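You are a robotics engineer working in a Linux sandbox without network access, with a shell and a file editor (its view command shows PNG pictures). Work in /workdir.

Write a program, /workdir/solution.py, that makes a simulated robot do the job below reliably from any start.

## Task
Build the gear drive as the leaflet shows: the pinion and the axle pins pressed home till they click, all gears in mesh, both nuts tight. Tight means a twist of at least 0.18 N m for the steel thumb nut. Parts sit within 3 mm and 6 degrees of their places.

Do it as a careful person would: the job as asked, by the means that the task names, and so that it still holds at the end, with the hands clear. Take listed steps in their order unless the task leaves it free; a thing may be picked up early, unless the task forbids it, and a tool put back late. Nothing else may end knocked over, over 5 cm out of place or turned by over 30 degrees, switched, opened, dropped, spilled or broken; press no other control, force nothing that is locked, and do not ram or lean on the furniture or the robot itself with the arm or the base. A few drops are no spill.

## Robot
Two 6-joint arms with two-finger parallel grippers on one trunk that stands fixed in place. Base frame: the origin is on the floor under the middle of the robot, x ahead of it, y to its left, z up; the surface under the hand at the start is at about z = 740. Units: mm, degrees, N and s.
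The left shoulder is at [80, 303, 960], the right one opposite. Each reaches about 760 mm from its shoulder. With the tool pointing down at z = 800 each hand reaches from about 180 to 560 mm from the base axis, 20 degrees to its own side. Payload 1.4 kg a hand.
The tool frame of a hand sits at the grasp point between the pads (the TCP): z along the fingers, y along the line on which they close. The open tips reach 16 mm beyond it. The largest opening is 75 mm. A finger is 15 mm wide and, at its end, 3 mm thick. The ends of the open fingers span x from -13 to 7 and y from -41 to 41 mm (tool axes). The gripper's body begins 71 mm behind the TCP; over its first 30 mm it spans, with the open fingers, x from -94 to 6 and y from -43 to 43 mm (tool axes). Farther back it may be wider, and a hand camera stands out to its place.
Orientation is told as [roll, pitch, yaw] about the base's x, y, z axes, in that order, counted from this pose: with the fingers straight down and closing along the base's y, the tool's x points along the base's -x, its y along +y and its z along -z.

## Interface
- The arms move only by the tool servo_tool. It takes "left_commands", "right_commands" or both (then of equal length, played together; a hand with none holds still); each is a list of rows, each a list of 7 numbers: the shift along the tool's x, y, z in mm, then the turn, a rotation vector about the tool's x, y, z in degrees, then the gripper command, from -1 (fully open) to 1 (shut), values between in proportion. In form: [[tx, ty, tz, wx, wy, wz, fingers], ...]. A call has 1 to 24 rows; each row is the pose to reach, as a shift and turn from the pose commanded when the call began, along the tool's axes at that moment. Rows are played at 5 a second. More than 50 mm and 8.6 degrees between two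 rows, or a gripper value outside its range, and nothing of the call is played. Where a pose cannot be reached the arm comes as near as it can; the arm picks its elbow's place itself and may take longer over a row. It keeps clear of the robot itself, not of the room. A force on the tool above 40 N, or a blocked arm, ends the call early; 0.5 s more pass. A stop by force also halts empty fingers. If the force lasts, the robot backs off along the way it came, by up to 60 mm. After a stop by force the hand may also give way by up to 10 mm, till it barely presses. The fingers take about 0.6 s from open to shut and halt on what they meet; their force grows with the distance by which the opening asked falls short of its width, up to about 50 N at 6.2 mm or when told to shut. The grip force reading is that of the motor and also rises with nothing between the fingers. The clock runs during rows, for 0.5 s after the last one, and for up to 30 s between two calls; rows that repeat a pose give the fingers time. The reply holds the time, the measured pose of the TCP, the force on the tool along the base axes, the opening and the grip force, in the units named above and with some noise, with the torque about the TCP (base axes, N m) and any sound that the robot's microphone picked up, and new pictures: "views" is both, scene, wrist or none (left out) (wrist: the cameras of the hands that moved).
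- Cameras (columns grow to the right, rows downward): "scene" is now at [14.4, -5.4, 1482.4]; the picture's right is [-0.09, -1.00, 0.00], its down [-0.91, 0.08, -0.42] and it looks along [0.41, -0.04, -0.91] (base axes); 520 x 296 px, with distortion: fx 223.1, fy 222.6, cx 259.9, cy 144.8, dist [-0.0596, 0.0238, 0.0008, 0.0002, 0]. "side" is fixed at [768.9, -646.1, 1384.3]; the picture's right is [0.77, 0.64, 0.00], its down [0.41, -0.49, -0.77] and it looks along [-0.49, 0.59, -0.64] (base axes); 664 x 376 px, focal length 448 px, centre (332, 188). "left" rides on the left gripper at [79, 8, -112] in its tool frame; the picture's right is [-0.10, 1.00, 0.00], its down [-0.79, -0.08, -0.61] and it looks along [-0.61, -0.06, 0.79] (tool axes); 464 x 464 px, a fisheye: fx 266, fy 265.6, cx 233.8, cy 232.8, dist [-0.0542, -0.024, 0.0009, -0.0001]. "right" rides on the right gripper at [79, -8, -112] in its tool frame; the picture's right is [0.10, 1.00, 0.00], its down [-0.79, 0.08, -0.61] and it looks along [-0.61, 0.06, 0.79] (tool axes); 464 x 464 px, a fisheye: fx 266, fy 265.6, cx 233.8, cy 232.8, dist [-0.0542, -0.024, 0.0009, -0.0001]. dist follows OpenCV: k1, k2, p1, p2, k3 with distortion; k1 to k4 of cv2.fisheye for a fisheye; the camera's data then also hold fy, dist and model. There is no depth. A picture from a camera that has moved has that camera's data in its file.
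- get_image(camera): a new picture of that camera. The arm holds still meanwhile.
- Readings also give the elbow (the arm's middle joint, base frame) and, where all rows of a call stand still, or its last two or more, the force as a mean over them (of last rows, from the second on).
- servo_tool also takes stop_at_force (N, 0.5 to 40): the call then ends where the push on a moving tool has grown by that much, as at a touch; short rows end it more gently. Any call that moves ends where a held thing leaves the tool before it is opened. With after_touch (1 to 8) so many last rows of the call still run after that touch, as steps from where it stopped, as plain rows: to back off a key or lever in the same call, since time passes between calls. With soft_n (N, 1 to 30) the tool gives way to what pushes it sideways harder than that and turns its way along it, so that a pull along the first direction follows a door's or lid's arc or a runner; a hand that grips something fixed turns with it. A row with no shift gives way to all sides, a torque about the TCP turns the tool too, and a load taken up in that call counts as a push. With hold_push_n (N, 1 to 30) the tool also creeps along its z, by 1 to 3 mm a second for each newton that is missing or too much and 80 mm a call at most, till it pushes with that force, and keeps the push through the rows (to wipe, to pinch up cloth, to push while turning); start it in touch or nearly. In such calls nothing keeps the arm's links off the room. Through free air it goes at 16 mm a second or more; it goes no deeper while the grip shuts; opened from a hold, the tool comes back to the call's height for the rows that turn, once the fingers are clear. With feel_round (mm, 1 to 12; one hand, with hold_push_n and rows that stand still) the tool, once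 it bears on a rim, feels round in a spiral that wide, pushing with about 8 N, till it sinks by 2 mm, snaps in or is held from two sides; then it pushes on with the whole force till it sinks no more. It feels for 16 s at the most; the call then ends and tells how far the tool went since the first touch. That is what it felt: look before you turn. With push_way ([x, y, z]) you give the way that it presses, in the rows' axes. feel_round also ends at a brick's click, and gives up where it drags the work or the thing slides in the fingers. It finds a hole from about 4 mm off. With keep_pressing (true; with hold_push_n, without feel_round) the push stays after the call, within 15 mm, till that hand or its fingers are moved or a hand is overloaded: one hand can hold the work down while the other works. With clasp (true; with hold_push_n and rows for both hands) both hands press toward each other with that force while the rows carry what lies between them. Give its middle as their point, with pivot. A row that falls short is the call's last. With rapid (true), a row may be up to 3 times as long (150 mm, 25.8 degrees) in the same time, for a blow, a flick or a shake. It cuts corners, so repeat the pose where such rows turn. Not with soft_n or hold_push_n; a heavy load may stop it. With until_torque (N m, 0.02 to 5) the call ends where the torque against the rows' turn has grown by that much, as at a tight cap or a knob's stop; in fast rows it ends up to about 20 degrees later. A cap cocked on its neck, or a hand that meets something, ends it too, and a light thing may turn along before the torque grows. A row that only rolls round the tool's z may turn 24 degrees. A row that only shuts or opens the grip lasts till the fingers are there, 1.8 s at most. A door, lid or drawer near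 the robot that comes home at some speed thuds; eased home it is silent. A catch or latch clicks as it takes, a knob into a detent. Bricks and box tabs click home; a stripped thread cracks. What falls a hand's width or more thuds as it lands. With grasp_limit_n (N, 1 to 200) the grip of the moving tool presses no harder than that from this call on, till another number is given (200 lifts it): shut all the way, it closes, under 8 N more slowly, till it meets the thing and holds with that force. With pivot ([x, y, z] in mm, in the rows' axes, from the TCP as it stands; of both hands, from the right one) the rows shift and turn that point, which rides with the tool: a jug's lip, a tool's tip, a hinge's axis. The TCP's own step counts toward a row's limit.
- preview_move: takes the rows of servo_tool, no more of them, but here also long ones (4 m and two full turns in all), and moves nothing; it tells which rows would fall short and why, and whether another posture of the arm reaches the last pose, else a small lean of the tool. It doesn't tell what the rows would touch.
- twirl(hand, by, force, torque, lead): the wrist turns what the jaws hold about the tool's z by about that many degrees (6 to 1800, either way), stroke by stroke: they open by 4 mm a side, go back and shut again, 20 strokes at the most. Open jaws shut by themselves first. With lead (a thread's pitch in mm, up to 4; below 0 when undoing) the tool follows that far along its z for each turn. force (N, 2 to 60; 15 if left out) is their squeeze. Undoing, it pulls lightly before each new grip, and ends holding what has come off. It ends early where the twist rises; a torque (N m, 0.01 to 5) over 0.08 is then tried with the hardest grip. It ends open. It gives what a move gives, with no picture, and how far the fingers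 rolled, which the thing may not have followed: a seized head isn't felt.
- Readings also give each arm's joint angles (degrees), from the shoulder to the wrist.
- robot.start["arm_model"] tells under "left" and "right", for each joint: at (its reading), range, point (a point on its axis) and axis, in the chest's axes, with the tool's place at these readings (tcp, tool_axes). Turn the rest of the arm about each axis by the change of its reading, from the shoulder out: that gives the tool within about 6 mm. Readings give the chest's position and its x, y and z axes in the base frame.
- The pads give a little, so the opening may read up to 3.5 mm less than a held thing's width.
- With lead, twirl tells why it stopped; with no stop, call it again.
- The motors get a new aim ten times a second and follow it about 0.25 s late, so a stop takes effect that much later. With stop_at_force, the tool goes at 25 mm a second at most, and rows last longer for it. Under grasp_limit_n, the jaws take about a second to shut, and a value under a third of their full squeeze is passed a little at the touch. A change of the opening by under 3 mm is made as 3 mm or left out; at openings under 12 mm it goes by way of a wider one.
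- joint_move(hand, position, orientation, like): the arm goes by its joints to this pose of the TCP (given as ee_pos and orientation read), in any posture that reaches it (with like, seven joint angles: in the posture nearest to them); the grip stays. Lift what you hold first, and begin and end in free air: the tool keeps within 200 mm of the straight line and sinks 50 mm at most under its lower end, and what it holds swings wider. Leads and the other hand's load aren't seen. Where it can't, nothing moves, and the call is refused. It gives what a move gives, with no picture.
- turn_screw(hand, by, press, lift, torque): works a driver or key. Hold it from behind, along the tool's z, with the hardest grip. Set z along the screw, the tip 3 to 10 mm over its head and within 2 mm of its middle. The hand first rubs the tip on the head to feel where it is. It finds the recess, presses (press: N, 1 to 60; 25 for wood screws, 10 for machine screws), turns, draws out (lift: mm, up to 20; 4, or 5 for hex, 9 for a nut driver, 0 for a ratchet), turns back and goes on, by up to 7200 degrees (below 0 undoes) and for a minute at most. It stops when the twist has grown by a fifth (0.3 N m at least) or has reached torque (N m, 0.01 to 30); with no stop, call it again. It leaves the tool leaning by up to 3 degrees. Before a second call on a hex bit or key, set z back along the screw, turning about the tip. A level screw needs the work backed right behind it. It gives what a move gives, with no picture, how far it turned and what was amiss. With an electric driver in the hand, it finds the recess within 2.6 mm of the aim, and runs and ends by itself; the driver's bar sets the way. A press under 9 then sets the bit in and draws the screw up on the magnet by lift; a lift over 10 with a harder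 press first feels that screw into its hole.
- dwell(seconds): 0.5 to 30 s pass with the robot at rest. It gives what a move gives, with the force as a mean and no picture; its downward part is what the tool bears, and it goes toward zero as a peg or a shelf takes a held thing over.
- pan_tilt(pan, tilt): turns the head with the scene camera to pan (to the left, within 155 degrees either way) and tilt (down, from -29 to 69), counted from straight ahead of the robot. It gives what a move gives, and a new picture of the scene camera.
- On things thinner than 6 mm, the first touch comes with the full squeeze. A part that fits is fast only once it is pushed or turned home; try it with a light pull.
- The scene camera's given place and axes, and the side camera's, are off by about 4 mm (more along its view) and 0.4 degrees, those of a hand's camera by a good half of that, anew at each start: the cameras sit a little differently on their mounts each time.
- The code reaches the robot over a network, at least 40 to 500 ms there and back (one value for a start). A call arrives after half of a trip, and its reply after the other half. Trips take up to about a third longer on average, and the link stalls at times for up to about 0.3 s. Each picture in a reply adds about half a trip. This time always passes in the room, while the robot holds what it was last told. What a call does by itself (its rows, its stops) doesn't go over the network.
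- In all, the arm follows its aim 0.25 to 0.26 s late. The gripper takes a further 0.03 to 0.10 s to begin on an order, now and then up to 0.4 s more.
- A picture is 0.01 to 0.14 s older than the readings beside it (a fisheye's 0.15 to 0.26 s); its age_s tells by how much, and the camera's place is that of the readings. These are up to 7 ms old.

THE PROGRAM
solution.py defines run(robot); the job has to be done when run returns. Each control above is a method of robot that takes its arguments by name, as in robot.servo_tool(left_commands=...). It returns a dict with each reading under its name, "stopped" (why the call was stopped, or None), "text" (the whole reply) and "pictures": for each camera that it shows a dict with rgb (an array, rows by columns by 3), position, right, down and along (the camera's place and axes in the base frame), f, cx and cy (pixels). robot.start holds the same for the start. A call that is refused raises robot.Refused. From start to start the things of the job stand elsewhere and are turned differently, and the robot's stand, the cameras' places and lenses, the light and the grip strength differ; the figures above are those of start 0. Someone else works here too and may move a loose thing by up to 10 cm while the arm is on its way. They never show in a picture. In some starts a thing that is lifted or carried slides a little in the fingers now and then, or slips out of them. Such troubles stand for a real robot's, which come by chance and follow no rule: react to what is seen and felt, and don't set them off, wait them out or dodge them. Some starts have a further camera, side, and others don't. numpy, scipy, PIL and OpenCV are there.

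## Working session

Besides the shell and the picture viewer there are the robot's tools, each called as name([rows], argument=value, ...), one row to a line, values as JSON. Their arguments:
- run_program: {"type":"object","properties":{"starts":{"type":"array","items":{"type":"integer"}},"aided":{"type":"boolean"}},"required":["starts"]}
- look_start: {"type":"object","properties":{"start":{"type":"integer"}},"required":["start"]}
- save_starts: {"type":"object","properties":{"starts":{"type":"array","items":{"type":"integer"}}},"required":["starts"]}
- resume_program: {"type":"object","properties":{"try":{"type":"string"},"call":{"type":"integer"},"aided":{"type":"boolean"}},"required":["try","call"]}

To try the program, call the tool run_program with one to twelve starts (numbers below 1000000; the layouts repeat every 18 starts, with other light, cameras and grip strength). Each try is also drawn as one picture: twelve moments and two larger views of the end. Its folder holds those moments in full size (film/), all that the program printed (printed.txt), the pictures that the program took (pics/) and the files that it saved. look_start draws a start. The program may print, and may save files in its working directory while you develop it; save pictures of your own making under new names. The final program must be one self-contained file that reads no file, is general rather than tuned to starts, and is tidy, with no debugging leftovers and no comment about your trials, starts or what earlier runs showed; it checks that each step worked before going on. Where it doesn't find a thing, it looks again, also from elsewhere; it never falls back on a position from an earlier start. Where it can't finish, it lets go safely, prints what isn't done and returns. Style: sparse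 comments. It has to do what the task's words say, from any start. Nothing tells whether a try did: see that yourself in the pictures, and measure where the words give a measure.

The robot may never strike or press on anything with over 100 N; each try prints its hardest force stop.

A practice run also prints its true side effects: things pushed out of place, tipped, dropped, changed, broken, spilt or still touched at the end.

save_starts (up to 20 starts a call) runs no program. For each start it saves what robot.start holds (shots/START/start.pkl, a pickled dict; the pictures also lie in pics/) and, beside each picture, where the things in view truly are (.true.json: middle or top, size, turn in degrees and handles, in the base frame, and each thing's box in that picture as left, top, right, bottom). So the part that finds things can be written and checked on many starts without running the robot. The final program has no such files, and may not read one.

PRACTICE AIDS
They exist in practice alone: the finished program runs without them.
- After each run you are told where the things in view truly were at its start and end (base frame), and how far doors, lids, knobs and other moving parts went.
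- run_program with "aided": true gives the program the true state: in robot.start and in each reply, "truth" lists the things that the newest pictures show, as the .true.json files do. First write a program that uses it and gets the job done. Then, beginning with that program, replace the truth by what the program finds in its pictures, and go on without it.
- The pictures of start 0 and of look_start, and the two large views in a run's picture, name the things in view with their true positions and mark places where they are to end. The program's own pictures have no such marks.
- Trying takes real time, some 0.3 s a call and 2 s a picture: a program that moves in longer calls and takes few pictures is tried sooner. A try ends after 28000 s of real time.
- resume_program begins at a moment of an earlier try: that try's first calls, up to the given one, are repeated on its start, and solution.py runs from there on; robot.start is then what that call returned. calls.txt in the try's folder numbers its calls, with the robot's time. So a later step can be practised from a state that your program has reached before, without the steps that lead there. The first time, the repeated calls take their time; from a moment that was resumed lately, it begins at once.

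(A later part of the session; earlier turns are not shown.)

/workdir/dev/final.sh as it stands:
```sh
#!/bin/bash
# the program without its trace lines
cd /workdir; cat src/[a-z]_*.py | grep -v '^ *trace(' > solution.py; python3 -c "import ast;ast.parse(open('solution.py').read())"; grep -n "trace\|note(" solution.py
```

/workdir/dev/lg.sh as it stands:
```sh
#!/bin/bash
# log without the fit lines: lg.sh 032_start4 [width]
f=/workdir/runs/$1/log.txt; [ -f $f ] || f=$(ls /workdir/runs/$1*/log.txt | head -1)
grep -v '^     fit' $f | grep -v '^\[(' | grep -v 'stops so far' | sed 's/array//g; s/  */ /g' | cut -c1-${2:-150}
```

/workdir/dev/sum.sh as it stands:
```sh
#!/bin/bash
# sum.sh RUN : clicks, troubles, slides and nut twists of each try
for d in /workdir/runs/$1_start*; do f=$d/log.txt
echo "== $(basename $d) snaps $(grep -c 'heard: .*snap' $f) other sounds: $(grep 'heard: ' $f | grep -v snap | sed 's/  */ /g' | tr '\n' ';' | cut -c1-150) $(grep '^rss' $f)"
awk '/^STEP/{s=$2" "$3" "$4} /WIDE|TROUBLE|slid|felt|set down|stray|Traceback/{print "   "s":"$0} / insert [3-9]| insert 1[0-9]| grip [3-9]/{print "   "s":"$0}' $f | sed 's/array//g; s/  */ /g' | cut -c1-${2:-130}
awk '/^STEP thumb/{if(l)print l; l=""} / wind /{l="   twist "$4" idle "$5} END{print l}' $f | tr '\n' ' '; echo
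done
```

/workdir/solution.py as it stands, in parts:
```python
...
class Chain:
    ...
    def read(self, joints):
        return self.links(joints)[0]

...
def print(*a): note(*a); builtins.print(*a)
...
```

run_program(starts=[159,165,150,151,152,153,154,155])

```text
start 159: the program ran to its end; ended at 1892 s after 748 calls; force stops 0; side effects: none; picture: runs/048_start159/film.png
truly, at the start (base frame, mm): red gear motor middle [543.0, -270.0, 767.0], turned 80.0 degrees; yellow spacer middle [224.0, 173.0, 755.0], turned -6.0 degrees; yellow gear middle [517.0, 322.0, 765.0], turned 37.0 degrees; orange spacer middle [367.0, 231.0, 759.0], turned -14.0 degrees; orange gear middle [564.0, -14.0, 761.0], turned 154.0 degrees; blue spacer middle [254.0, 312.0, 763.0], turned 123.0 degrees; blue gear middle [533.0, 79.0, 757.0], turned 131.0 degrees; black sleeve middle [473.0, -63.0, 779.0], turned -162.0 degrees; black sleeve middle [399.0, 212.0, 779.0], turned 172.0 degrees; bridge bar middle [270.0, -10.0, 764.0], turned -90.0 degrees; white pinion middle [321.0, -177.0, 758.0], turned -168.0 degrees; axle pin middle [390.0, -210.0, 783.0], turned -90.0 degrees; axle pin middle [390.0, -260.0, 783.0], turned -90.0 degrees; axle pin middle [390.0, -310.0, 783.0], turned -90.0 degrees; steel thumb nut middle [318.0, 49.0, 755.0], turned -89.0 degrees; steel thumb nut middle [283.0, -368.0, 755.0], turned 143.0 degrees
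truly, at the end (base frame, mm): red gear motor middle [389.0, -71.0, 779.0], turned -91.0 degrees; yellow spacer middle [390.0, -10.0, 781.0], turned -22.0 degrees; yellow gear middle [390.0, -9.0, 803.0], turned 113.0 degrees; orange spacer middle [390.0, 27.0, 785.0], turned 153.0 degrees; orange gear middle [390.0, 27.0, 807.0], turned 109.0 degrees; blue spacer middle [390.0, 64.0, 789.0], turned 93.0 degrees; blue gear middle [390.0, 63.0, 811.0], turned 178.0 degrees; black sleeve middle [389.0, -124.0, 790.0], turned 90.0 degrees; black sleeve middle [391.0, 103.0, 790.0], turned -118.0 degrees; bridge bar middle [390.0, -10.0, 823.0], turned -91.0 degrees; white pinion middle [390.0, -46.0, 796.0], turned 101.0 degrees; axle pin middle [390.0, 64.0, 795.0], turned -57.0 degrees; axle pin middle [390.0, 27.0, 795.0], turned -56.0 degrees; steel thumb nut middle [389.0, -124.0, 832.0], turned 93.0 degrees; steel thumb nut middle [391.0, 104.0, 832.0], turned 0.0 degrees; model lighthouse middle [490.0, -760.0, 866.0], turned -90.0 degrees

start 165: the program ran to its end; ended at 2013 s after 862 calls; force stops 0; side effects: none; picture: runs/048_start165/film.png
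truly, at the start (base frame, mm): red gear motor middle [619.0, -431.0, 767.0], turned -56.0 degrees; yellow spacer middle [356.0, 250.0, 755.0], turned -34.0 degrees; yellow gear middle [355.0, 321.0, 765.0], turned -132.0 degrees; orange spacer middle [524.0, 133.0, 759.0], turned 123.0 degrees; orange gear middle [499.0, 310.0, 761.0], turned -148.0 degrees; blue spacer middle [539.0, -52.0, 763.0], turned 151.0 degrees; blue gear middle [607.0, -2.0, 757.0], turned 88.0 degrees; black sleeve middle [582.0, -64.0, 779.0], turned -27.0 degrees; black sleeve middle [280.0, 38.0, 779.0], turned -122.0 degrees; bridge bar middle [320.0, -60.0, 764.0], turned -90.0 degrees; white pinion middle [621.0, -204.0, 758.0], turned 145.0 degrees; axle pin middle [440.0, -260.0, 783.0], turned -90.0 degrees; axle pin middle [440.0, -310.0, 783.0], turned -90.0 degrees; axle pin middle [440.0, -360.0, 783.0], turned -90.0 degrees; steel thumb nut middle [528.0, -218.0, 755.0], turned -66.0 degrees; steel thumb nut middle [486.0, -355.0, 755.0], turned 25.0 degrees
truly, at the end (base frame, mm): red gear motor middle [440.0, -122.0, 779.0], turned -91.0 degrees; yellow gear middle [440.0, -60.0, 803.0], turned 138.0 degrees; orange spacer middle [440.0, -24.0, 785.0], turned 114.0 degrees; orange gear middle [440.0, -24.0, 807.0], turned -24.0 degrees; blue spacer middle [441.0, 13.0, 789.0], turned 158.0 degrees; blue gear middle [440.0, 13.0, 811.0], turned 36.0 degrees; black sleeve middle [440.0, -175.0, 790.0], turned -40.0 degrees; black sleeve middle [440.0, 53.0, 790.0], turned -42.0 degrees; bridge bar middle [440.0, -60.0, 823.0], turned -90.0 degrees; white pinion middle [440.0, -97.0, 796.0], turned -150.0 degrees; axle pin middle [440.0, -60.0, 795.0], turned -101.0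 degrees; axle pin middle [440.0, 13.0, 795.0], turned -56.0 degrees; axle pin middle [440.0, -23.0, 795.0], turned 75.0 degrees; steel thumb nut middle [440.0, -174.0, 832.0], turned -153.0 degrees; steel thumb nut middle [440.0, 54.0, 833.0], turned -121.0 degrees

start 150: the program ran to its end; ended at 1869 s after 723 calls; force stops 0; side effects: none; picture: runs/048_start150/film.png
truly, at the start (base frame, mm): red gear motor middle [504.0, -21.0, 767.0], turned 110.0 degrees; yellow spacer middle [505.0, 340.0, 755.0], turned -31.0 degrees; yellow gear middle [409.0, 347.0, 765.0], turned -84.0 degrees; orange spacer middle [324.0, 35.0, 759.0], turned -71.0 degrees; orange gear middle [304.0, 355.0, 761.0], turned -118.0 degrees; blue spacer middle [521.0, 111.0, 763.0], turned -137.0 degrees; blue gear middle [542.0, 248.0, 757.0], turned -77.0 degrees; black sleeve middle [224.0, 178.0, 779.0], turned -17.0 degrees; black sleeve middle [303.0, 198.0, 779.0], turned 95.0 degrees; bridge bar middle [270.0, -10.0, 764.0], turned -90.0 degrees; white pinion middle [465.0, -119.0, 758.0], turned -32.0 degrees; axle pin middle [390.0, -210.0, 783.0], turned -90.0 degrees; axle pin middle [390.0, -260.0, 783.0], turned -90.0 degrees; axle pin middle [390.0, -310.0, 783.0], turned -90.0 degrees; steel thumb nut middle [326.0, -188.0, 755.0], turned 78.0 degrees; steel thumb nut middle [266.0, -376.0, 755.0], turned 106.0 degrees
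truly, at the end (base frame, mm): red gear motor middle [389.0, -71.0, 779.0], turned -90.0 degrees; yellow spacer middle [389.0, -10.0, 781.0], turned -75.0 degrees; yellow gear middle [389.0, -10.0, 803.0], turned -13.0 degrees; orange spacer middle [389.0, 27.0, 785.0], turned -70.0 degrees; orange gear middle [389.0, 27.0, 807.0], turned -64.0 degrees; blue spacer middle [390.0, 63.0, 789.0], turned 59.0 degrees; blue gear middle [390.0, 63.0, 811.0], turned 121.0 degrees; black sleeve middle [390.0, 104.0, 790.0], turned 114.0 degrees; black sleeve middle [389.0, -125.0, 790.0], turned 121.0 degrees; bridge bar middle [389.0, -11.0, 823.0], turned -90.0 degrees; white pinion middle [389.0, -46.0, 796.0], turned -3.0 degrees; axle pin middle [390.0, 27.0, 795.0], turned -65.0 degrees; axle pin middle [390.0, -10.0, 795.0], turned -100.0 degrees; axle pin middle [390.0, 63.0, 795.0], turned 135.0 degrees; steel thumb nut middle [390.0, 104.0, 833.0], turned -106.0 degrees; steel thumb nut middle [389.0, -124.0, 832.0], turned 169.0 degrees

start 151: the program ran to its end; ended at 1914 s after 819 calls; force stops 0; side effects: none; picture: runs/048_start151/film.png
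truly, at the start (base frame, mm): red gear motor middle [549.0, -70.0, 767.0], turned -139.0 degrees; yellow spacer middle [601.0, 275.0, 755.0], turned -121.0 degrees; yellow gear middle [550.0, 354.0, 765.0], turned 133.0 degrees; orange spacer middle [554.0, 82.0, 759.0], turned 122.0 degrees; orange gear middle [613.0, 151.0, 761.0], turned -164.0 degrees; blue spacer middle [519.0, 109.0, 763.0], turned -66.0 degrees; blue gear middle [517.0, 187.0, 757.0], turned -57.0 degrees; black sleeve middle [550.0, 1.0, 779.0], turned 72.0 degrees; black sleeve middle [328.0, 333.0, 779.0], turned -148.0 degrees; bridge bar middle [320.0, -10.0, 764.0], turned -90.0 degrees; white pinion middle [387.0, -383.0, 758.0], turned 172.0 degrees; axle pin middle [440.0, -210.0, 783.0], turned -90.0 degrees; axle pin middle [440.0, -260.0, 783.0], turned -90.0 degrees; axle pin middle [440.0, -310.0, 783.0], turned -90.0 degrees; steel thumb nut middle [575.0, -309.0, 755.0], turned -173.0 degrees; steel thumb nut middle [504.0, -217.0, 755.0], turned -127.0 degrees
truly, at the end (base frame, mm): red gear motor middle [440.0, -71.0, 779.0], turned -90.0 degrees; yellow spacer middle [440.0, -10.0, 781.0], turned -99.0 degrees; yellow gear middle [440.0, -10.0, 803.0], turned 136.0 degrees; orange spacer middle [440.0, 27.0, 785.0], turned 160.0 degrees; orange gear middle [440.0, 27.0, 807.0], turned -150.0 degrees; blue spacer middle [440.0, 63.0, 789.0], turned 113.0 degrees; blue gear middle [440.0, 63.0, 811.0], turned -66.0 degrees; black sleeve middle [439.0, -124.0, 790.0], turned 40.0 degrees; black sleeve middle [440.0, 103.0, 790.0], turned -1.0 degrees; bridge bar middle [440.0, -11.0, 823.0], turned -90.0 degrees; white pinion middle [439.0, -46.0, 796.0], turned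 -143.0 degrees; axle pin middle [440.0, 27.0, 795.0], turned 90.0 degrees; axle pin middle [440.0, -10.0, 795.0], turned -102.0 degrees; axle pin middle [440.0, 63.0, 795.0], turned 134.0 degrees; steel thumb nut middle [440.0, 104.0, 833.0], turned 141.0 degrees; steel thumb nut middle [440.0, -124.0, 832.0], turned -127.0 degrees

start 152: the program ran to its end; ended at 2604 s after 970 calls; force stops 0; side effects: none; picture: runs/048_start152/film.png
truly, at the start (base frame, mm): red gear motor middle [606.0, -114.0, 767.0], turned -56.0 degrees; yellow spacer middle [585.0, 249.0, 755.0], turned -116.0 degrees; yellow gear middle [658.0, 170.0, 765.0], turned -100.0 degrees; orange spacer middle [327.0, 319.0, 759.0], turned 62.0 degrees; orange gear middle [418.0, 366.0, 761.0], turned 48.0 degrees; blue spacer middle [674.0, 293.0, 763.0], turned 167.0 degrees; blue gear middle [617.0, 434.0, 757.0], turned -86.0 degrees; black sleeve middle [338.0, 198.0, 779.0], turned 0.0 degrees; black sleeve middle [414.0, 211.0, 779.0], turned 23.0 degrees; bridge bar middle [370.0, 90.0, 764.0], turned -90.0 degrees; white pinion middle [597.0, -192.0, 758.0], turned 152.0 degrees; axle pin middle [490.0, -110.0, 783.0], turned -90.0 degrees; axle pin middle [490.0, -160.0, 783.0], turned -90.0 degrees; axle pin middle [490.0, -210.0, 783.0], turned -90.0 degrees; steel thumb nut middle [469.0, -286.0, 755.0], turned 84.0 degrees; steel thumb nut middle [396.0, -242.0, 755.0], turned 97.0 degrees
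truly, at the end (base frame, mm): red gear motor middle [490.0, 28.0, 779.0], turned -89.0 degrees; yellow spacer middle [490.0, 90.0, 781.0], turned -76.0 degrees; yellow gear middle [490.0, 90.0, 803.0], turned -72.0 degrees; orange spacer middle [490.0, 127.0, 785.0], turned -157.0 degrees; orange gear middle [490.0, 127.0, 807.0], turned 109.0 degrees; blue spacer middle [491.0, 164.0, 789.0], turned 156.0 degrees; blue gear middle [491.0, 163.0, 811.0], turned -167.0 degrees; black sleeve middle [490.0, -24.0, 790.0], turned -61.0 degrees; black sleeve middle [490.0, 204.0, 790.0], turned -171.0 degrees; bridge bar middle [490.0, 90.0, 823.0], turned -90.0 degrees; white pinion middle [490.0, 54.0, 796.0], turned -176.0 degrees; axle pin middle [490.0, 127.0, 795.0], turned -46.0 degrees; axle pin middle [490.0, 91.0, 795.0], turned -126.0 degrees; axle pin middle [490.0, 164.0, 795.0], turned -13.0 degrees; steel thumb nut middle [490.0, -24.0, 832.0], turned 15.0 degrees; steel thumb nut middle [491.0, 204.0, 832.0], turned 143.0 degrees

start 153: the program ran to its end; ended at 1995 s after 793 calls; force stops 0; side effects: none; picture: runs/048_start153/film.png
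truly, at the start (base frame, mm): red gear motor middle [271.0, -174.0, 767.0], turned -21.0 degrees; yellow spacer middle [523.0, 192.0, 755.0], turned 40.0 degrees; yellow gear middle [522.0, 107.0, 765.0], turned 69.0 degrees; orange spacer middle [312.0, 51.0, 759.0], turned -32.0 degrees; orange gear middle [361.0, 253.0, 761.0], turned -101.0 degrees; blue spacer middle [352.0, 391.0, 763.0], turned -141.0 degrees; blue gear middle [420.0, 392.0, 757.0], turned -125.0 degrees; black sleeve middle [506.0, 302.0, 779.0], turned 95.0 degrees; black sleeve middle [418.0, 291.0, 779.0], turned -66.0 degrees; bridge bar middle [270.0, 40.0, 764.0], turned -90.0 degrees; white pinion middle [528.0, -284.0, 758.0], turned -111.0 degrees; axle pin middle [390.0, -160.0, 783.0], turned -90.0 degrees; axle pin middle [390.0, -210.0, 783.0], turned -90.0 degrees; axle pin middle [390.0, -260.0, 783.0], turned -90.0 degrees; steel thumb nut middle [334.0, -258.0, 755.0], turned -60.0 degrees; steel thumb nut middle [475.0, -13.0, 755.0], turned -151.0 degrees
truly, at the end (base frame, mm): red gear motor middle [389.0, -21.0, 779.0], turned -90.0 degrees; yellow spacer middle [390.0, 41.0, 781.0], turned -112.0 degrees; yellow gear middle [390.0, 41.0, 803.0], turned -23.0 degrees; orange spacer middle [390.0, 77.0, 785.0], turned -31.0 degrees; orange gear middle [390.0, 77.0, 807.0], turned -75.0 degrees; blue spacer middle [390.0, 114.0, 789.0], turned 144.0 degrees; blue gear middle [391.0, 114.0, 811.0], turned 179.0 degrees; black sleeve middle [391.0, 154.0, 790.0], turned -121.0 degrees; black sleeve middle [389.0, -74.0, 790.0], turned 64.0 degrees; bridge bar middle [390.0, 41.0, 823.0], turned -91.0 degrees; white pinion middle [389.0, 4.0, 796.0], turned -52.0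 degrees; axle pin middle [390.0, 77.0, 795.0], turned -85.0 degrees; axle pin middle [390.0, 41.0, 795.0], turned -96.0 degrees; axle pin middle [390.0, 114.0, 795.0], turned 134.0 degrees; steel thumb nut middle [389.0, -74.0, 832.0], turned -74.0 degrees; steel thumb nut middle [391.0, 154.0, 832.0], turned -160.0 degrees

start 154: the program ran to its end; ended at 2124 s after 905 calls; force stops 0; side effects: none; picture: runs/048_start154/film.png
truly, at the start (base frame, mm): red gear motor middle [552.0, -468.0, 767.0], turned -97.0 degrees; yellow spacer middle [409.0, 90.0, 755.0], turned -33.0 degrees; yellow gear middle [490.0, 222.0, 765.0], turned -175.0 degrees; orange spacer middle [407.0, 313.0, 759.0], turned -105.0 degrees; orange gear middle [685.0, 201.0, 761.0], turned -73.0 degrees; blue spacer middle [324.0, 8.0, 763.0], turned -4.0 degrees; blue gear middle [665.0, -89.0, 757.0], turned -142.0 degrees; black sleeve middle [639.0, 35.0, 779.0], turned -166.0 degrees; black sleeve middle [443.0, 313.0, 779.0], turned 12.0 degrees; bridge bar middle [370.0, -60.0, 764.0], turned -90.0 degrees; white pinion middle [604.0, -194.0, 758.0], turned 118.0 degrees; axle pin middle [490.0, -260.0, 783.0], turned -90.0 degrees; axle pin middle [490.0, -310.0, 783.0], turned -90.0 degrees; axle pin middle [490.0, -360.0, 783.0], turned -90.0 degrees; steel thumb nut middle [368.0, -284.0, 755.0], turned -112.0 degrees; steel thumb nut middle [592.0, -392.0, 755.0], turned 157.0 degrees
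truly, at the end (base frame, mm): red gear motor middle [490.0, -121.0, 779.0], turned -90.0 degrees; yellow spacer middle [491.0, -60.0, 781.0], turned -70.0 degrees; yellow gear middle [491.0, -60.0, 803.0], turned -151.0 degrees; orange spacer middle [490.0, -23.0, 785.0], turned -111.0 degrees; orange gear middle [490.0, -23.0, 807.0], turned -66.0 degrees; blue spacer middle [491.0, 13.0, 789.0], turned 24.0 degrees; blue gear middle [491.0, 13.0, 811.0], turned -99.0 degrees; black sleeve middle [490.0, -174.0, 790.0], turned 178.0 degrees; black sleeve middle [490.0, 53.0, 790.0], turned 161.0 degrees; bridge bar middle [490.0, -61.0, 823.0], turned -90.0 degrees; white pinion middle [490.0, -96.0, 796.0], turned 104.0 degrees; axle pin middle [490.0, -60.0, 795.0], turned 180.0 degrees; axle pin middle [490.0, -23.0, 795.0], turned 0.0 degrees; axle pin middle [491.0, 13.0, 795.0], turned -80.0 degrees; steel thumb nut middle [490.0, -174.0, 832.0], turned -173.0 degrees; steel thumb nut middle [491.0, 54.0, 832.0], turned 178.0 degrees

start 155: the program ran to its end; ended at 2185 s after 953 calls; force stops 0; side effects: none; picture: runs/048_start155/film.png
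truly, at the start (base frame, mm): red gear motor middle [466.0, -347.0, 767.0], turned 2.0 degrees; yellow spacer middle [405.0, 176.0, 755.0], turned -24.0 degrees; yellow gear middle [389.0, 340.0, 765.0], turned 9.0 degrees; orange spacer middle [655.0, 334.0, 759.0], turned -30.0 degrees; orange gear middle [638.0, 171.0, 761.0], turned 113.0 degrees; blue spacer middle [510.0, 412.0, 763.0], turned -116.0 degrees; blue gear middle [532.0, 290.0, 757.0], turned -110.0 degrees; black sleeve middle [613.0, 381.0, 779.0], turned -93.0 degrees; black sleeve middle [468.0, 385.0, 779.0], turned 38.0 degrees; bridge bar middle [370.0, 40.0, 764.0], turned -90.0 degrees; white pinion middle [364.0, -131.0, 758.0], turned 3.0 degrees; axle pin middle [490.0, -160.0, 783.0], turned -90.0 degrees; axle pin middle [490.0, -210.0, 783.0], turned -90.0 degrees; axle pin middle [490.0, -260.0, 783.0], turned -90.0 degrees; steel thumb nut middle [393.0, -330.0, 755.0], turned -114.0 degrees; steel thumb nut middle [628.0, 4.0, 755.0], turned 41.0 degrees
truly, at the end (base frame, mm): red gear motor middle [489.0, -21.0, 779.0], turned -89.0 degrees; yellow spacer middle [489.0, 41.0, 781.0], turned -83.0 degrees; yellow gear middle [490.0, 41.0, 803.0], turned 148.0 degrees; orange spacer middle [490.0, 78.0, 785.0], turned -42.0 degrees; orange gear middle [490.0, 78.0, 807.0], turned 122.0 degrees; blue spacer middle [490.0, 114.0, 789.0], turned -112.0 degrees; blue gear middle [490.0, 114.0, 811.0], turned -116.0 degrees; black sleeve middle [489.0, -73.0, 790.0], turned -143.0 degrees; black sleeve middle [490.0, 155.0, 790.0], turned 172.0 degrees; bridge bar middle [489.0, 41.0, 823.0], turned -90.0 degrees; white pinion middle [489.0, 4.0, 796.0], turned -62.0 degrees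; axle pin middle [490.0, 78.0, 795.0], turned -26.0 degrees; axle pin middle [490.0, 114.0, 795.0], turned -30.0 degrees; axle pin middle [490.0, 41.0, 795.0], turned -41.0 degrees; steel thumb nut middle [490.0, 155.0, 832.0], turned -127.0 degrees; steel thumb nut middle [489.0, -73.0, 832.0], turned -26.0 degrees
```

```bash
cd /workdir && dev/sum.sh 048 && for d in runs/048_start*; do echo $d; cat $d/printed.txt | head -5; done
```

```text
== 048_start150 snaps 4 other sounds:  rss 288
 the motor 195.8: [70] WIDE [ 1.89 3.04 2.26 -0.12 0.14 0.46]
 the motor 195.8: [73] WIDE [-1.42 -2.56 -1.81 0.15 -0.09 -0.44]
   twist 0.35 idle 0.03    twist 0.39 idle 0.05 
== 048_start151 snaps 4 other sounds:  rss 265
 thumb nut 1: [459] TROUBLE the right arm was stopped: stopped in row 5 (right hand): the held thing left the tool; the commanded 
   twist 0.36 idle 0.04    twist 0.41 idle 0.05 
== 048_start152 snaps 4 other sounds:  rss 269
 the motor 173.0: [74] TROUBLE the right arm was stopped: stopped in row 10 (right hand): the held thing left the tool; the comman
 the motor 173.0: [82] WIDE [-1.58 -0.26 4.82 -0.01 -1.15 -0.53]
 the motor 173.0: [96] set down 0.0 [ 210. -132. 0.] 16.07
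 the motor 173.0: [130] WIDE [ 0.16 -0.37 -0.86 0.14 0.25 0.11]
 the pinion 369.4: [144] TROUBLE the pinion is not where it was
 the pinion 369.4: [162] slid [ -0.2 -0.25 -4.8 0.76 -0.09 -68.36] 18.5 29.43 0.67
 the pinion 369.4: [162] set down 0.0 [ 175. -132. 0.] 16.96
 the pinion 369.4: [208] insert 3 [-0.04 -0.6 ] -8.0 0.14 [-0.29 -0.1 3.52]
 thumb nut 2: [788] grip 3 [-0.59 0.14 -0.56] [-1.4 2.32 0.12]
 thumb nut 2: [881] grip 3 [ 1.58 -1.45 -3.05] [-0.26 0.06 -0.4 ]
 thumb nut 2: [884] grip 4 [ 0.83 -0.52 1.32] [-1.8 2.55 0.36]
 thumb nut 2: [905] TROUBLE <run_path>.Trouble: the fingers do not get down round a part
   twist 0.39 idle 0.04    twist 0.4 idle 0.05 
== 048_start153 snaps 4 other sounds:  rss 292
 the pinion 266.0: [139] insert 3 [-0.04 -1.14] -8.58 0.17 [ 1.05 -1.59 3.37]
 axle pin 2: [206] WIDE [-1.04 -0.5 -0.24 0.69 -0.22 -0.07]
 the orange gear: [364] WIDE [-1.44 -0.44 -0.06 0.06 -0.13 0.25]
   twist 0.36 idle 0.05    twist 0.4 idle 0.05 
== 048_start154 snaps 4 other sounds:  rss 283
 the pinion 231.8: [101] TROUBLE the pinion is not where it was
 the yellow spacer: [234] slid [-0.34 0.51 3.78 0.79 0.77 -0. ] 1.46 24.61 0.49
 sleeve 1 916.2: [404] felt -3.1 [-0.94 -0.45 -0.03 -0. -0.02 0. ]
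 thumb nut 1: [556] grip 3 [0.93 1.76 0.13] [0.16 0.12 0.26]
   twist 0.44 idle 0.05    twist 0.39 idle 0.03 
== 048_start155 snaps 4 other sounds:  rss 271
 : [30] WIDE [ 3.54 -2.17 3.2 0.19 0.47 -0.25]
 the motor 165.9: [81] set down 0.0 [245. -99. 0.] 0.24
 the motor 165.9: [109] felt -2.7 [-0.63 0.1 0. -0.03 -0.02 -0.4 ]
 the motor 165.9: [124] insert 3 [0.77 0.45] -0.25 0.29 [-0.09 -1.82 1.84]
 the motor 165.9: [131] insert 4 [-0.64 0.67] -0.19 0.21 [ 0.91 -0.06 5.82]
 the motor 165.9: [137] insert 5 [-2.06 -0.64] -0.15 0.37 [0.34 0.31 7.34]
 the motor 165.9: [143] insert 6 [3.17 0.4 ] 0.57 0.26 [ 0.18 -0.6 6.03]
 the motor 165.9: [148] insert 7 [-0.02 -0.34] -0.15 0.1 [0.24 0.25 5.85]
 the motor 165.9: [153] insert 8 [-0.48 0.4 ] -0.29 0.16 [0.29 0.11 5.81]
 the motor 165.9: [159] insert 9 [-4.03 1.03] -0.45 0.28 [0.14 0.04 6.24]
 the motor 165.9: [164] insert 10 [1.97 0.14] -0.02 0.29 [0.07 0.08 6.28]
 the motor 165.9: [168] insert 11 [-1.26 -0.61] -0.37 0.2 [ 1.24 -0.82 5.9 ]
 the motor 165.9: [173] insert 12 [0.9 0.03] -0.49 0.22 [0.54 0.78 7.49]
 the motor 165.9: [180] insert 13 [-1.38 0.91] -0.33 0.07 [ 0.88 -0.06 5.7 ]
 the motor 165.9: [186] insert 14 [-0.35 -0.18] -0.61 0.16 [ 0.31 -0.39 6.26]
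 the motor 165.9: [190] insert 15 [-4.23 -0.6 ] -0.44 0.63 [ 1.14 -0.08 6.31]
 the motor 165.9: [196] insert 16 [3.74 0.5 ] 0.51 0.39 [ 1.57 -1.65 4.17]
 the motor 165.9: [197] TROUBLE the motor does not go in
 the motor 165.9: [200] set down 0.0 [245. -99. 0.] 16.05
 the yellow spacer: [358] WIDE [-1.15 -0.48 -2.51 0.25 -0.3 0.22]
 the yellow spacer: [362] TROUBLE the yellow spacer is not where it was
 the orange spacer: [419] slid [ 0.43 -0.49 2.84 -1.62 -0.43 -0. ] 1.54 44.14 0.68
   twist 0.39 idle 0.04    twist 0.37 idle 0.03 
== 048_start159 snaps 4 other sounds:  rss 314
 : [18] WIDE [ 0.74 -4.27 -1.32 0.91 0.57 0.32]
 : [24] WIDE [ 0.26 -4.04 -1.16 0.89 0.56 0.36]
 : [30] WIDE [-3.37 -1.47 -2.38 1.51 -0.28 0.03]
 the yellow gear: [276] WIDE [-2. 1.03 1.38 0.02 -0.85 -0.04]
 the orange gear: [301] TROUBLE the orange gear is not where it was
 the blue gear: [336] WIDE [ 4.69 -3.18 1.27 -0.11 1.2 0.96]
 the blue gear: [336] TROUBLE the blue gear is not where it was
 the blue gear: [342] WIDE [ 1.06 3.51 1.65 -0.24 -0.09 0.18]
 the blue gear: [355] WIDE [ 1.76 -0.5 -0.51 0.09 0.51 0.11]
 sleeve 2 1012.3: [404] TROUBLE the sleeve is not where it was
   twist 0.38 idle 0.05    twist 0.45 idle 0.06 
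== 048_start165 snaps 4 other sounds:  rss 279
 the motor 175.0: [95] set down 0.0 [210. -99. 0.] 25.84
 the pinion 305.4: [128] WIDE [-5.94 -9.38 4.65 -0.57 -1.02 -1.43]
 axle pin 2: [205] WIDE [-0.44 -0.03 0.97 -0.38 0.08 -0.05]
 the blue gear: [374] TROUBLE the blue gear is not where it was
 thumb nut 2: [744] TROUBLE <run_path>.Trouble: the fingers do not get down round a part
   twist 0.35 idle 0.04    twist 0.39 idle 0.04 
runs/048_start150
runs/048_start151
runs/048_start152
runs/048_start153
runs/048_start154
runs/048_start155
runs/048_start159
runs/048_start165
```

View /workdir/runs/048_start159/film.png

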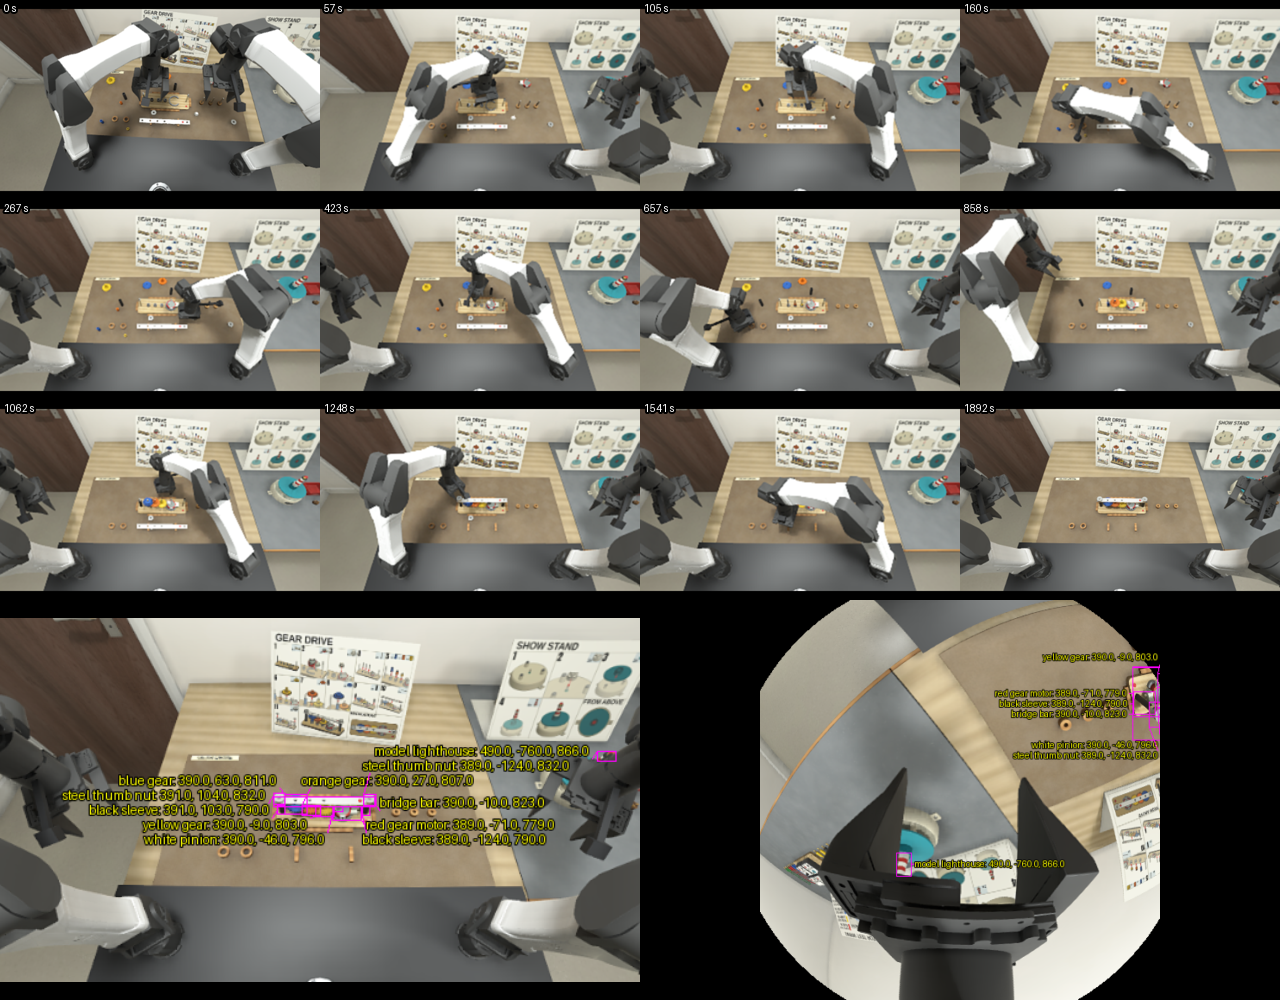

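```bash
cd /workdir && dev/lg.sh 048_start155 | sed -n 1,70p; echo; dev/lg.sh 048_start152 | sed -n 1,60p
```

```text
 [30] WIDE [ 3.54 -2.17 3.2 0.19 0.47 -0.25]
STEP the motor 165.9 69
 [69] plan False 3.32 right 0 0
 [75] grip 0 [-1.14 -1.18 -1.08] [ 0.26 -0.19 1.07]
 [81] set down 0.0 [245. -99. 0.] 0.24
 [87] plan True 43.49 right 180 16
 [96] grip 0 [ 0.57 -0.11 -0.42] [-0.04 -0.01 0.4 ]
 [109] insert 0 [ 0.13 -0.19] -2.7 0.05 [ 1.84 -1.41 5.67]
 [109] felt -2.7 [-0.63 0.1 0. -0.03 -0.02 -0.4 ]
 [114] insert 1 [-1.34 1.07] -0.08 0.38 [ 0.61 -0.45 4.48]
 [118] insert 2 [-2.46 1. ] -0.1 0.12 [ 0.99 -0.69 3.69]
 [124] insert 3 [0.77 0.45] -0.25 0.29 [-0.09 -1.82 1.84]
 [131] insert 4 [-0.64 0.67] -0.19 0.21 [ 0.91 -0.06 5.82]
 [137] insert 5 [-2.06 -0.64] -0.15 0.37 [0.34 0.31 7.34]
 [143] insert 6 [3.17 0.4 ] 0.57 0.26 [ 0.18 -0.6 6.03]
 [148] insert 7 [-0.02 -0.34] -0.15 0.1 [0.24 0.25 5.85]
 [153] insert 8 [-0.48 0.4 ] -0.29 0.16 [0.29 0.11 5.81]
 [159] insert 9 [-4.03 1.03] -0.45 0.28 [0.14 0.04 6.24]
 [164] insert 10 [1.97 0.14] -0.02 0.29 [0.07 0.08 6.28]
 [168] insert 11 [-1.26 -0.61] -0.37 0.2 [ 1.24 -0.82 5.9 ]
 [173] insert 12 [0.9 0.03] -0.49 0.22 [0.54 0.78 7.49]
 [180] insert 13 [-1.38 0.91] -0.33 0.07 [ 0.88 -0.06 5.7 ]
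 [186] insert 14 [-0.35 -0.18] -0.61 0.16 [ 0.31 -0.39 6.26]
 [190] insert 15 [-4.23 -0.6 ] -0.44 0.63 [ 1.14 -0.08 6.31]
 [196] insert 16 [3.74 0.5 ] 0.51 0.39 [ 1.57 -1.65 4.17]
 [197] TROUBLE the motor does not go in
 [200] set down 0.0 [245. -99. 0.] 16.05
 [209] plan True 63.47 right 180 25
 [217] grip 0 [ 1.28 -0.21 -0.31] [-0.58 0.06 1.18]
 [229] insert 0 [-0.21 0.05] -5.62 0.16 [-0.03 0.14 -0.05]
 [230] home [-0.51 -0.49 0.2 ] 0.32 [-0.3 0.56 0.64] 
 [230] home [-0.51 -0.49 0.2 ] 0.32 [-0.3 0.56 0.64] 
 [234] inspect [-0.37 -0.29 -0.62] -0.28 0.88
STEP the pinion 550.2 234
 [234] plan True 31.66 right 75 -8
 [244] grip 0 [-0.07 -0.56 -0.56] [ 0.55 -0.38 0.5 ]
 [256] insert 0 [-1.93 0.75] 0.05 0.31 [0.69 1.08 7.63]
 [263] insert 1 [-2.45 -0.14] 0.11 0.77 [ 1.93 -0.06 5.05]
 [269] insert 2 [0.14 0.69] -8.42 0.16 [-0.02 0.13 2.2 ]
 [271] heard: snap
 [275] inspect [ 0.31 -0.34 1.44] -78.91 0.72
 [278] inspect [ 0.07 -0.05 -0.7 ] 0.8 0.89
STEP axle pin 1 649.5 278
 [278] plan True 34.76 right 75 25
 [285] grip 0 [-0.98 -0.06 -1.2 ] [0.1 0.25 0.53]
 [299] insert 0 [-0.23 0.35] -3.8 0.32 [ 0.2 -0.84 4.13]
 [301] heard: snap
 [305] inspect [0.29 0.34 0.51] 0.0 0.77
STEP axle pin 2 712.2 305
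 [305] plan True 45.77 right 60 25
 [312] grip 0 [ 1.35 -1.64 -1.78] [-0.21 0.31 0.39]
 [324] insert 0 [0.21 0.42] -3.21 0.43 [-1.37 1.48 2.74]
 [326] heard: snap
 [330] inspect [0.03 0.14 0.26] -0.0 0.72
STEP axle pin 3 768.3 330
 [330] plan True 66.63 right 60 33
 [336] grip 0 [-0.22 -0.26 -0.74] [ 0.01 -0.21 0.82]
 [347] insert 0 [0.14 0.42] -3.86 0.18 [ 0.56 -0.53 3.91]
 [349] heard: snap
 [353] inspect [0.43 0.33 0.33] 0.0 0.77
STEP the yellow spacer 821.3 353
 [353] plan True 41.37 left 120 16
 [358] WIDE [-1.15 -0.48 -2.51 0.25 -0.3 0.22]
 [362] TROUBLE the yellow spacer is not where it was
 [366] plan True 40.06 left 75 16
 [373] grip 0 [-0.12 -0.48 -0.37] [0.01 0.04 0.91]
 [388] insert 0 [ 1.11 -0.04] -10.1 0.59 [-0.12 0.3 0.94]
 [389] home [1.15 0.14 1.33] 0.54 [0.17 0.03 0.33] 
 [390] home [0.62 0.48 0.58] 0.41 [-0.6 -1.64 6.34] 
 [390] home [0.62 0.48 0.58] 0.41 [-0.6 -1.64 6.34] 

STEP the motor 173.0 61
 [61] plan False 92.38 right 75 25
 [70] grip 0 [ 1.93 -0.32 -1.17] [ 0.22 -0.42 0.47]
 [73] stopped in row 10 (right hand): the held thing left the tool; the commanded pose is now the measured one
 [74] TROUBLE the right arm was stopped: stopped in row 10 (right hand): the held thing left the tool; the commanded pose is now the measured one
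 [79] plan False 94.33 right 330 -16
 [82] WIDE [-1.58 -0.26 4.82 -0.01 -1.15 -0.53]
 [86] grip 0 [-0.58 -0.06 2.09] [ 0.04 -0.39 0.66]
 [90] grip 1 [ 0.03 1.65 -1.78] [ 0.04 -1.42 0.1 ]
 [96] set down 0.0 [ 210. -132. 0.] 16.07
 [103] plan True 45.58 left 0 25
 [116] grip 0 [-1.86 -0.45 -1.58] [-0.33 -0.24 -0.01]
 [130] WIDE [ 0.16 -0.37 -0.86 0.14 0.25 0.11]
 [130] insert 0 [-0.37 0.58] -8.1 0.18 [-0.57 0.42 3.59]
 [131] home [ 0.26 1.02 -0.42] 0.4 [-0.04 0.74 1.46] 
 [131] home [ 0.26 1.02 -0.42] 0.4 [-0.04 0.74 1.46] 
 [135] inspect [ 0.05 0.24 -0.36] 0.19 0.84
STEP the pinion 369.4 135
 [135] plan False 24.18 right 345 -16
 [144] TROUBLE the pinion is not where it was
 [148] plan False 24.72 right 210 -16
 [156] grip 0 [-1.6 -1.13 -0.11] [-0.21 0.76 0.25]
 [162] slid [ -0.2 -0.25 -4.8 0.76 -0.09 -68.36] 18.5 29.43 0.67
 [162] set down 0.0 [ 175. -132. 0.] 16.96
 [168] plan True 28.11 left 0 16
 [182] grip 0 [-0.83 -0.25 -1.02] [ 0.16 -0.03 0.76]
 [193] insert 0 [0.73 0.57] 0.45 0.04 [-0.08 -0.46 7.9 ]
 [197] insert 1 [-0.23 0.66] -0.24 0.42 [ 0.16 -0.9 7.9 ]
 [203] insert 2 [0.45 2.13] 0.74 0.27 [-0.88 -0.66 8.33]
 [208] insert 3 [-0.04 -0.6 ] -8.0 0.14 [-0.29 -0.1 3.52]
 [210] heard: snap
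 [214] inspect [-0.15 -0.04 -0.16] -85.31 0.56
 [216] inspect [-0.66 -0.19 0.87] 0.39 0.92
STEP axle pin 1 596.2 216
 [216] plan True 43.7 right 165 25
 [225] grip 0 [-0.7 -0.17 -0.39] [0.2 0.06 0.59]
 [238] insert 0 [-0.33 -0.37] -7.56 0.17 [-0.13 0.49 4.86]
 [240] heard: snap
 [244] inspect [ 0.14 0.14 -0.27] -0.0 0.76
STEP axle pin 2 675.5 244
 [244] plan True 63.69 left 45 33
 [256] grip 0 [ 0.43 -0.07 -0.81] [-0.05 0.21 0.83]
 [269] insert 0 [-0.2 0.15] -6.86 0.2 [-0.22 -1.33 2.5 ]
 [271] heard: snap
 [275] inspect [-0.04 0.02 0.22] -0.0 0.81
STEP axle pin 3 759.3 275
 [275] plan True 88.36 right 45 40
 [284] grip 0 [ 0.67 -0.39 -0.5 ] [-0.12 -0.28 0.55]
 [294] insert 0 [-6.05 2.03] 0.35 1.35 [ 0.23 -1.35 6.47]
 [300] insert 1 [-0.32 0.4 ] -4.01 0.48 [ 0.25 -0.84 5.75]
 [302] heard: snap
 [307] inspect [0.38 0.3 0.63] -0.0 0.77
STEP the yellow spacer 847.8 307
 [307] plan True 41.09 left 60 25
 [319] grip 0 [ 0.57 -0.49 -0.47] [-0.17 0.09 0.82]
 [331] insert 0 [-0.63 0.8 ] -9.91 0.12 [-0.02 -0.27 0.98]
 [332] home [-0.01 0.57 0.3 ] 0.02 [ 0.11 -0.27 1.26] 
 [332] home [-0.01 0.57 0.3 ] 0.02 [ 0.11 -0.27 1.26] 
 [336] inspect [-0.22 -0. -0.01] -0.0 0.72
STEP the orange spacer 925.7 336
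```

```bash
cd /workdir && cat dev/vw.py; python3 dev/vw.py 048_start155/ 82 140 232
```

```text
exec(open('/workdir/dev/lib.py').read())
# vw.py run call0 call1 [zoom]: the views between two calls, with the last refine fit
L=load(sys.argv[1]); a,b=map(int,sys.argv[2:4]); z=float(sys.argv[4]) if len(sys.argv)>4 else 150; ims=[]
for n,d in enumerate(L['views']):
    if a<=d['call']<=b:
        F=[f for f in L['fits'] if f['n']==n and f['who']=='refine' and len(f['px'])] if len(sys.argv)>5 else []
        sets=[s for f in F[-1:] for s in ((f['px'][f['hits']],(0,255,0)),(f['px'][~f['hits']],(0,0,255)))]
        ims.append(overlay(d['pic']['rgb']*d['gain'],sets,box=(232,232 if z>200 else 225,z),text=f"v{n} c{d['call']} {d['side'][0]} {d['opening']:.1f}",flip=False))
tile(ims[:12],4)
```

View /workdir/v/a.png

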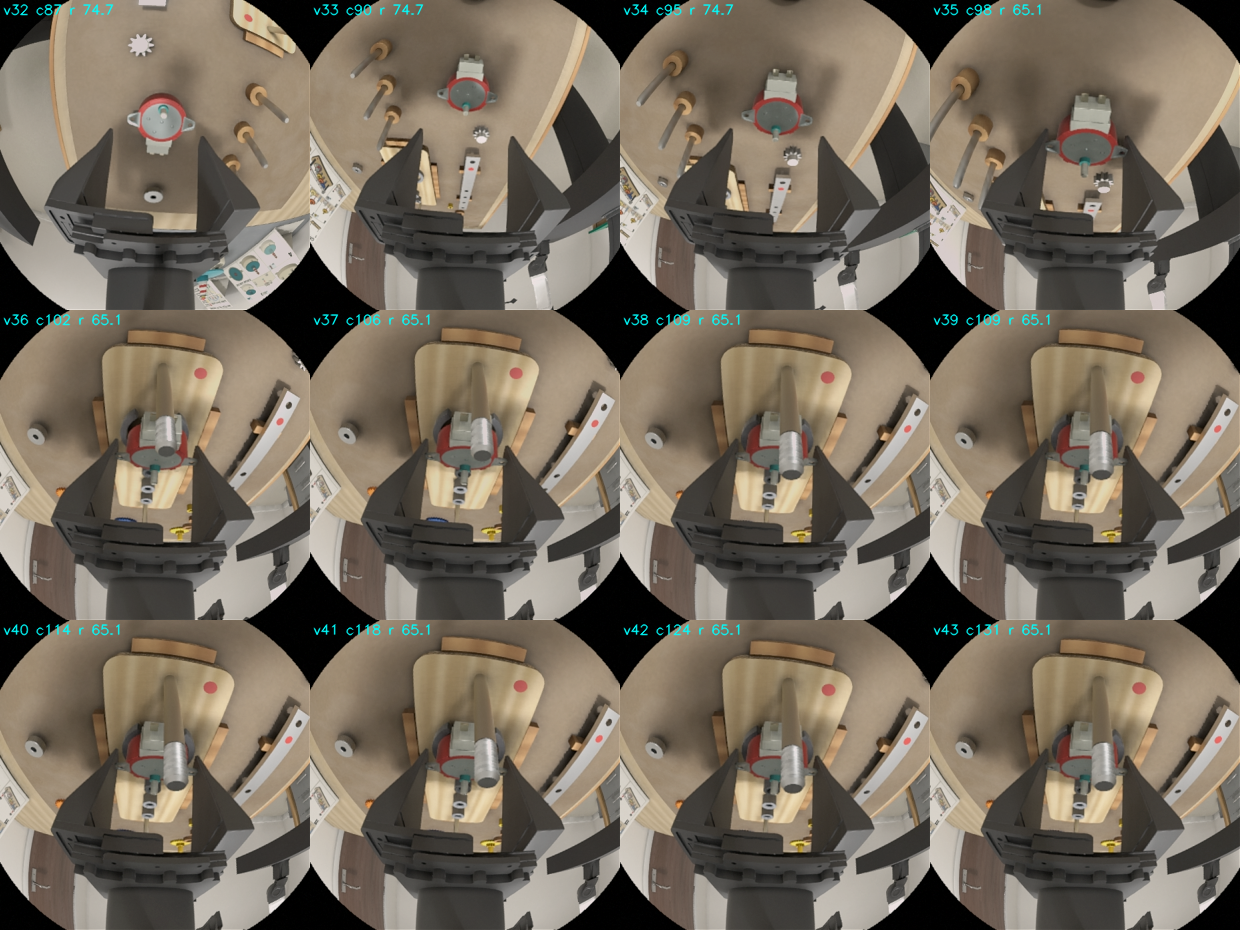

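```bash
cd /workdir && rm -rf src_048 && cp -r src src_048 && dev/final.sh; wc -l solution.py; awk 'length>120{print FILENAME": "FNR": "length}' solution.py; python3 -m pyflakes solution.py 2>&1 | head; grep -n "#" solution.py | grep -v "# -----"; python3 - <<'E'
import ast,re,collections
src=open('/workdir/solution.py').read()
t=ast.parse(src)
names=collections.Counter(re.findall(r'[A-Za-z_]\w*',src))
defs=[]
for n in ast.walk(t):
    if isinstance(n,(ast.FunctionDef,ast.ClassDef)): defs.append(n.name)
    if isinstance(n,ast.Name) and isinstance(n.ctx,ast.Store): defs.append(n.id)
    if isinstance(n,ast.Attribute) and isinstance(n.ctx,ast.Store): defs.append(n.attr)
    if isinstance(n,ast.alias): defs.append(n.asname or n.name)
print([d for d in set(defs) if names[d]<2])
for f in ast.walk(t):
    if isinstance(f,ast.FunctionDef):
        st={n.id for n in ast.walk(f) if isinstance(n,ast.Name) and isinstance(n.ctx,ast.Store)}|{a.arg for a in f.args.args}
        ld={n.id for n in ast.walk(f) if isinstance(n,ast.Name) and isinstance(n.ctx,ast.Load)}
        u=st-ld-{'_','self'}
        if u: print(f.name,f.lineno,u)
E
grep -n "open(\|pickle\|truth\|print(" solution.py
```

```text
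1428:        vague = np.trace(arm.chain.doubt(arm.joints, arm.mount)[1][:3, :3]) > 30
2391 solution.py
python3.13: No module named pyflakes
130:# An edge point is a row of 12: place, tangent, outward way, and the colour step
131:# from outside to inside (zero where any step will do).
432:# Log of red and of blue over green, less that of the mat.
700:# Spread of what the motors do not know: the plate's pose, each joint's offset and
701:# its sag under load, the hand's seat, and each joint's play.
[]
rating 481 {'view'}
edges 575 {'eye'}
edges 661 {'eye'}
2387:        print(f'Stopped: {trouble}. Not fitted:', ', '.join(name for name, _ in steps))
2391:        print(f'The hands are not empty: {trouble}.')
```

```bash
cd /workdir && cp solution.py dev/solution_049.py && md5sum solution.py && python3 -c "
import runpy; m = runpy.run_path('solution.py'); print('run' in m)"
```

```text
0cc1b5caf495c911de3bf30807837d89  solution.py
True
```

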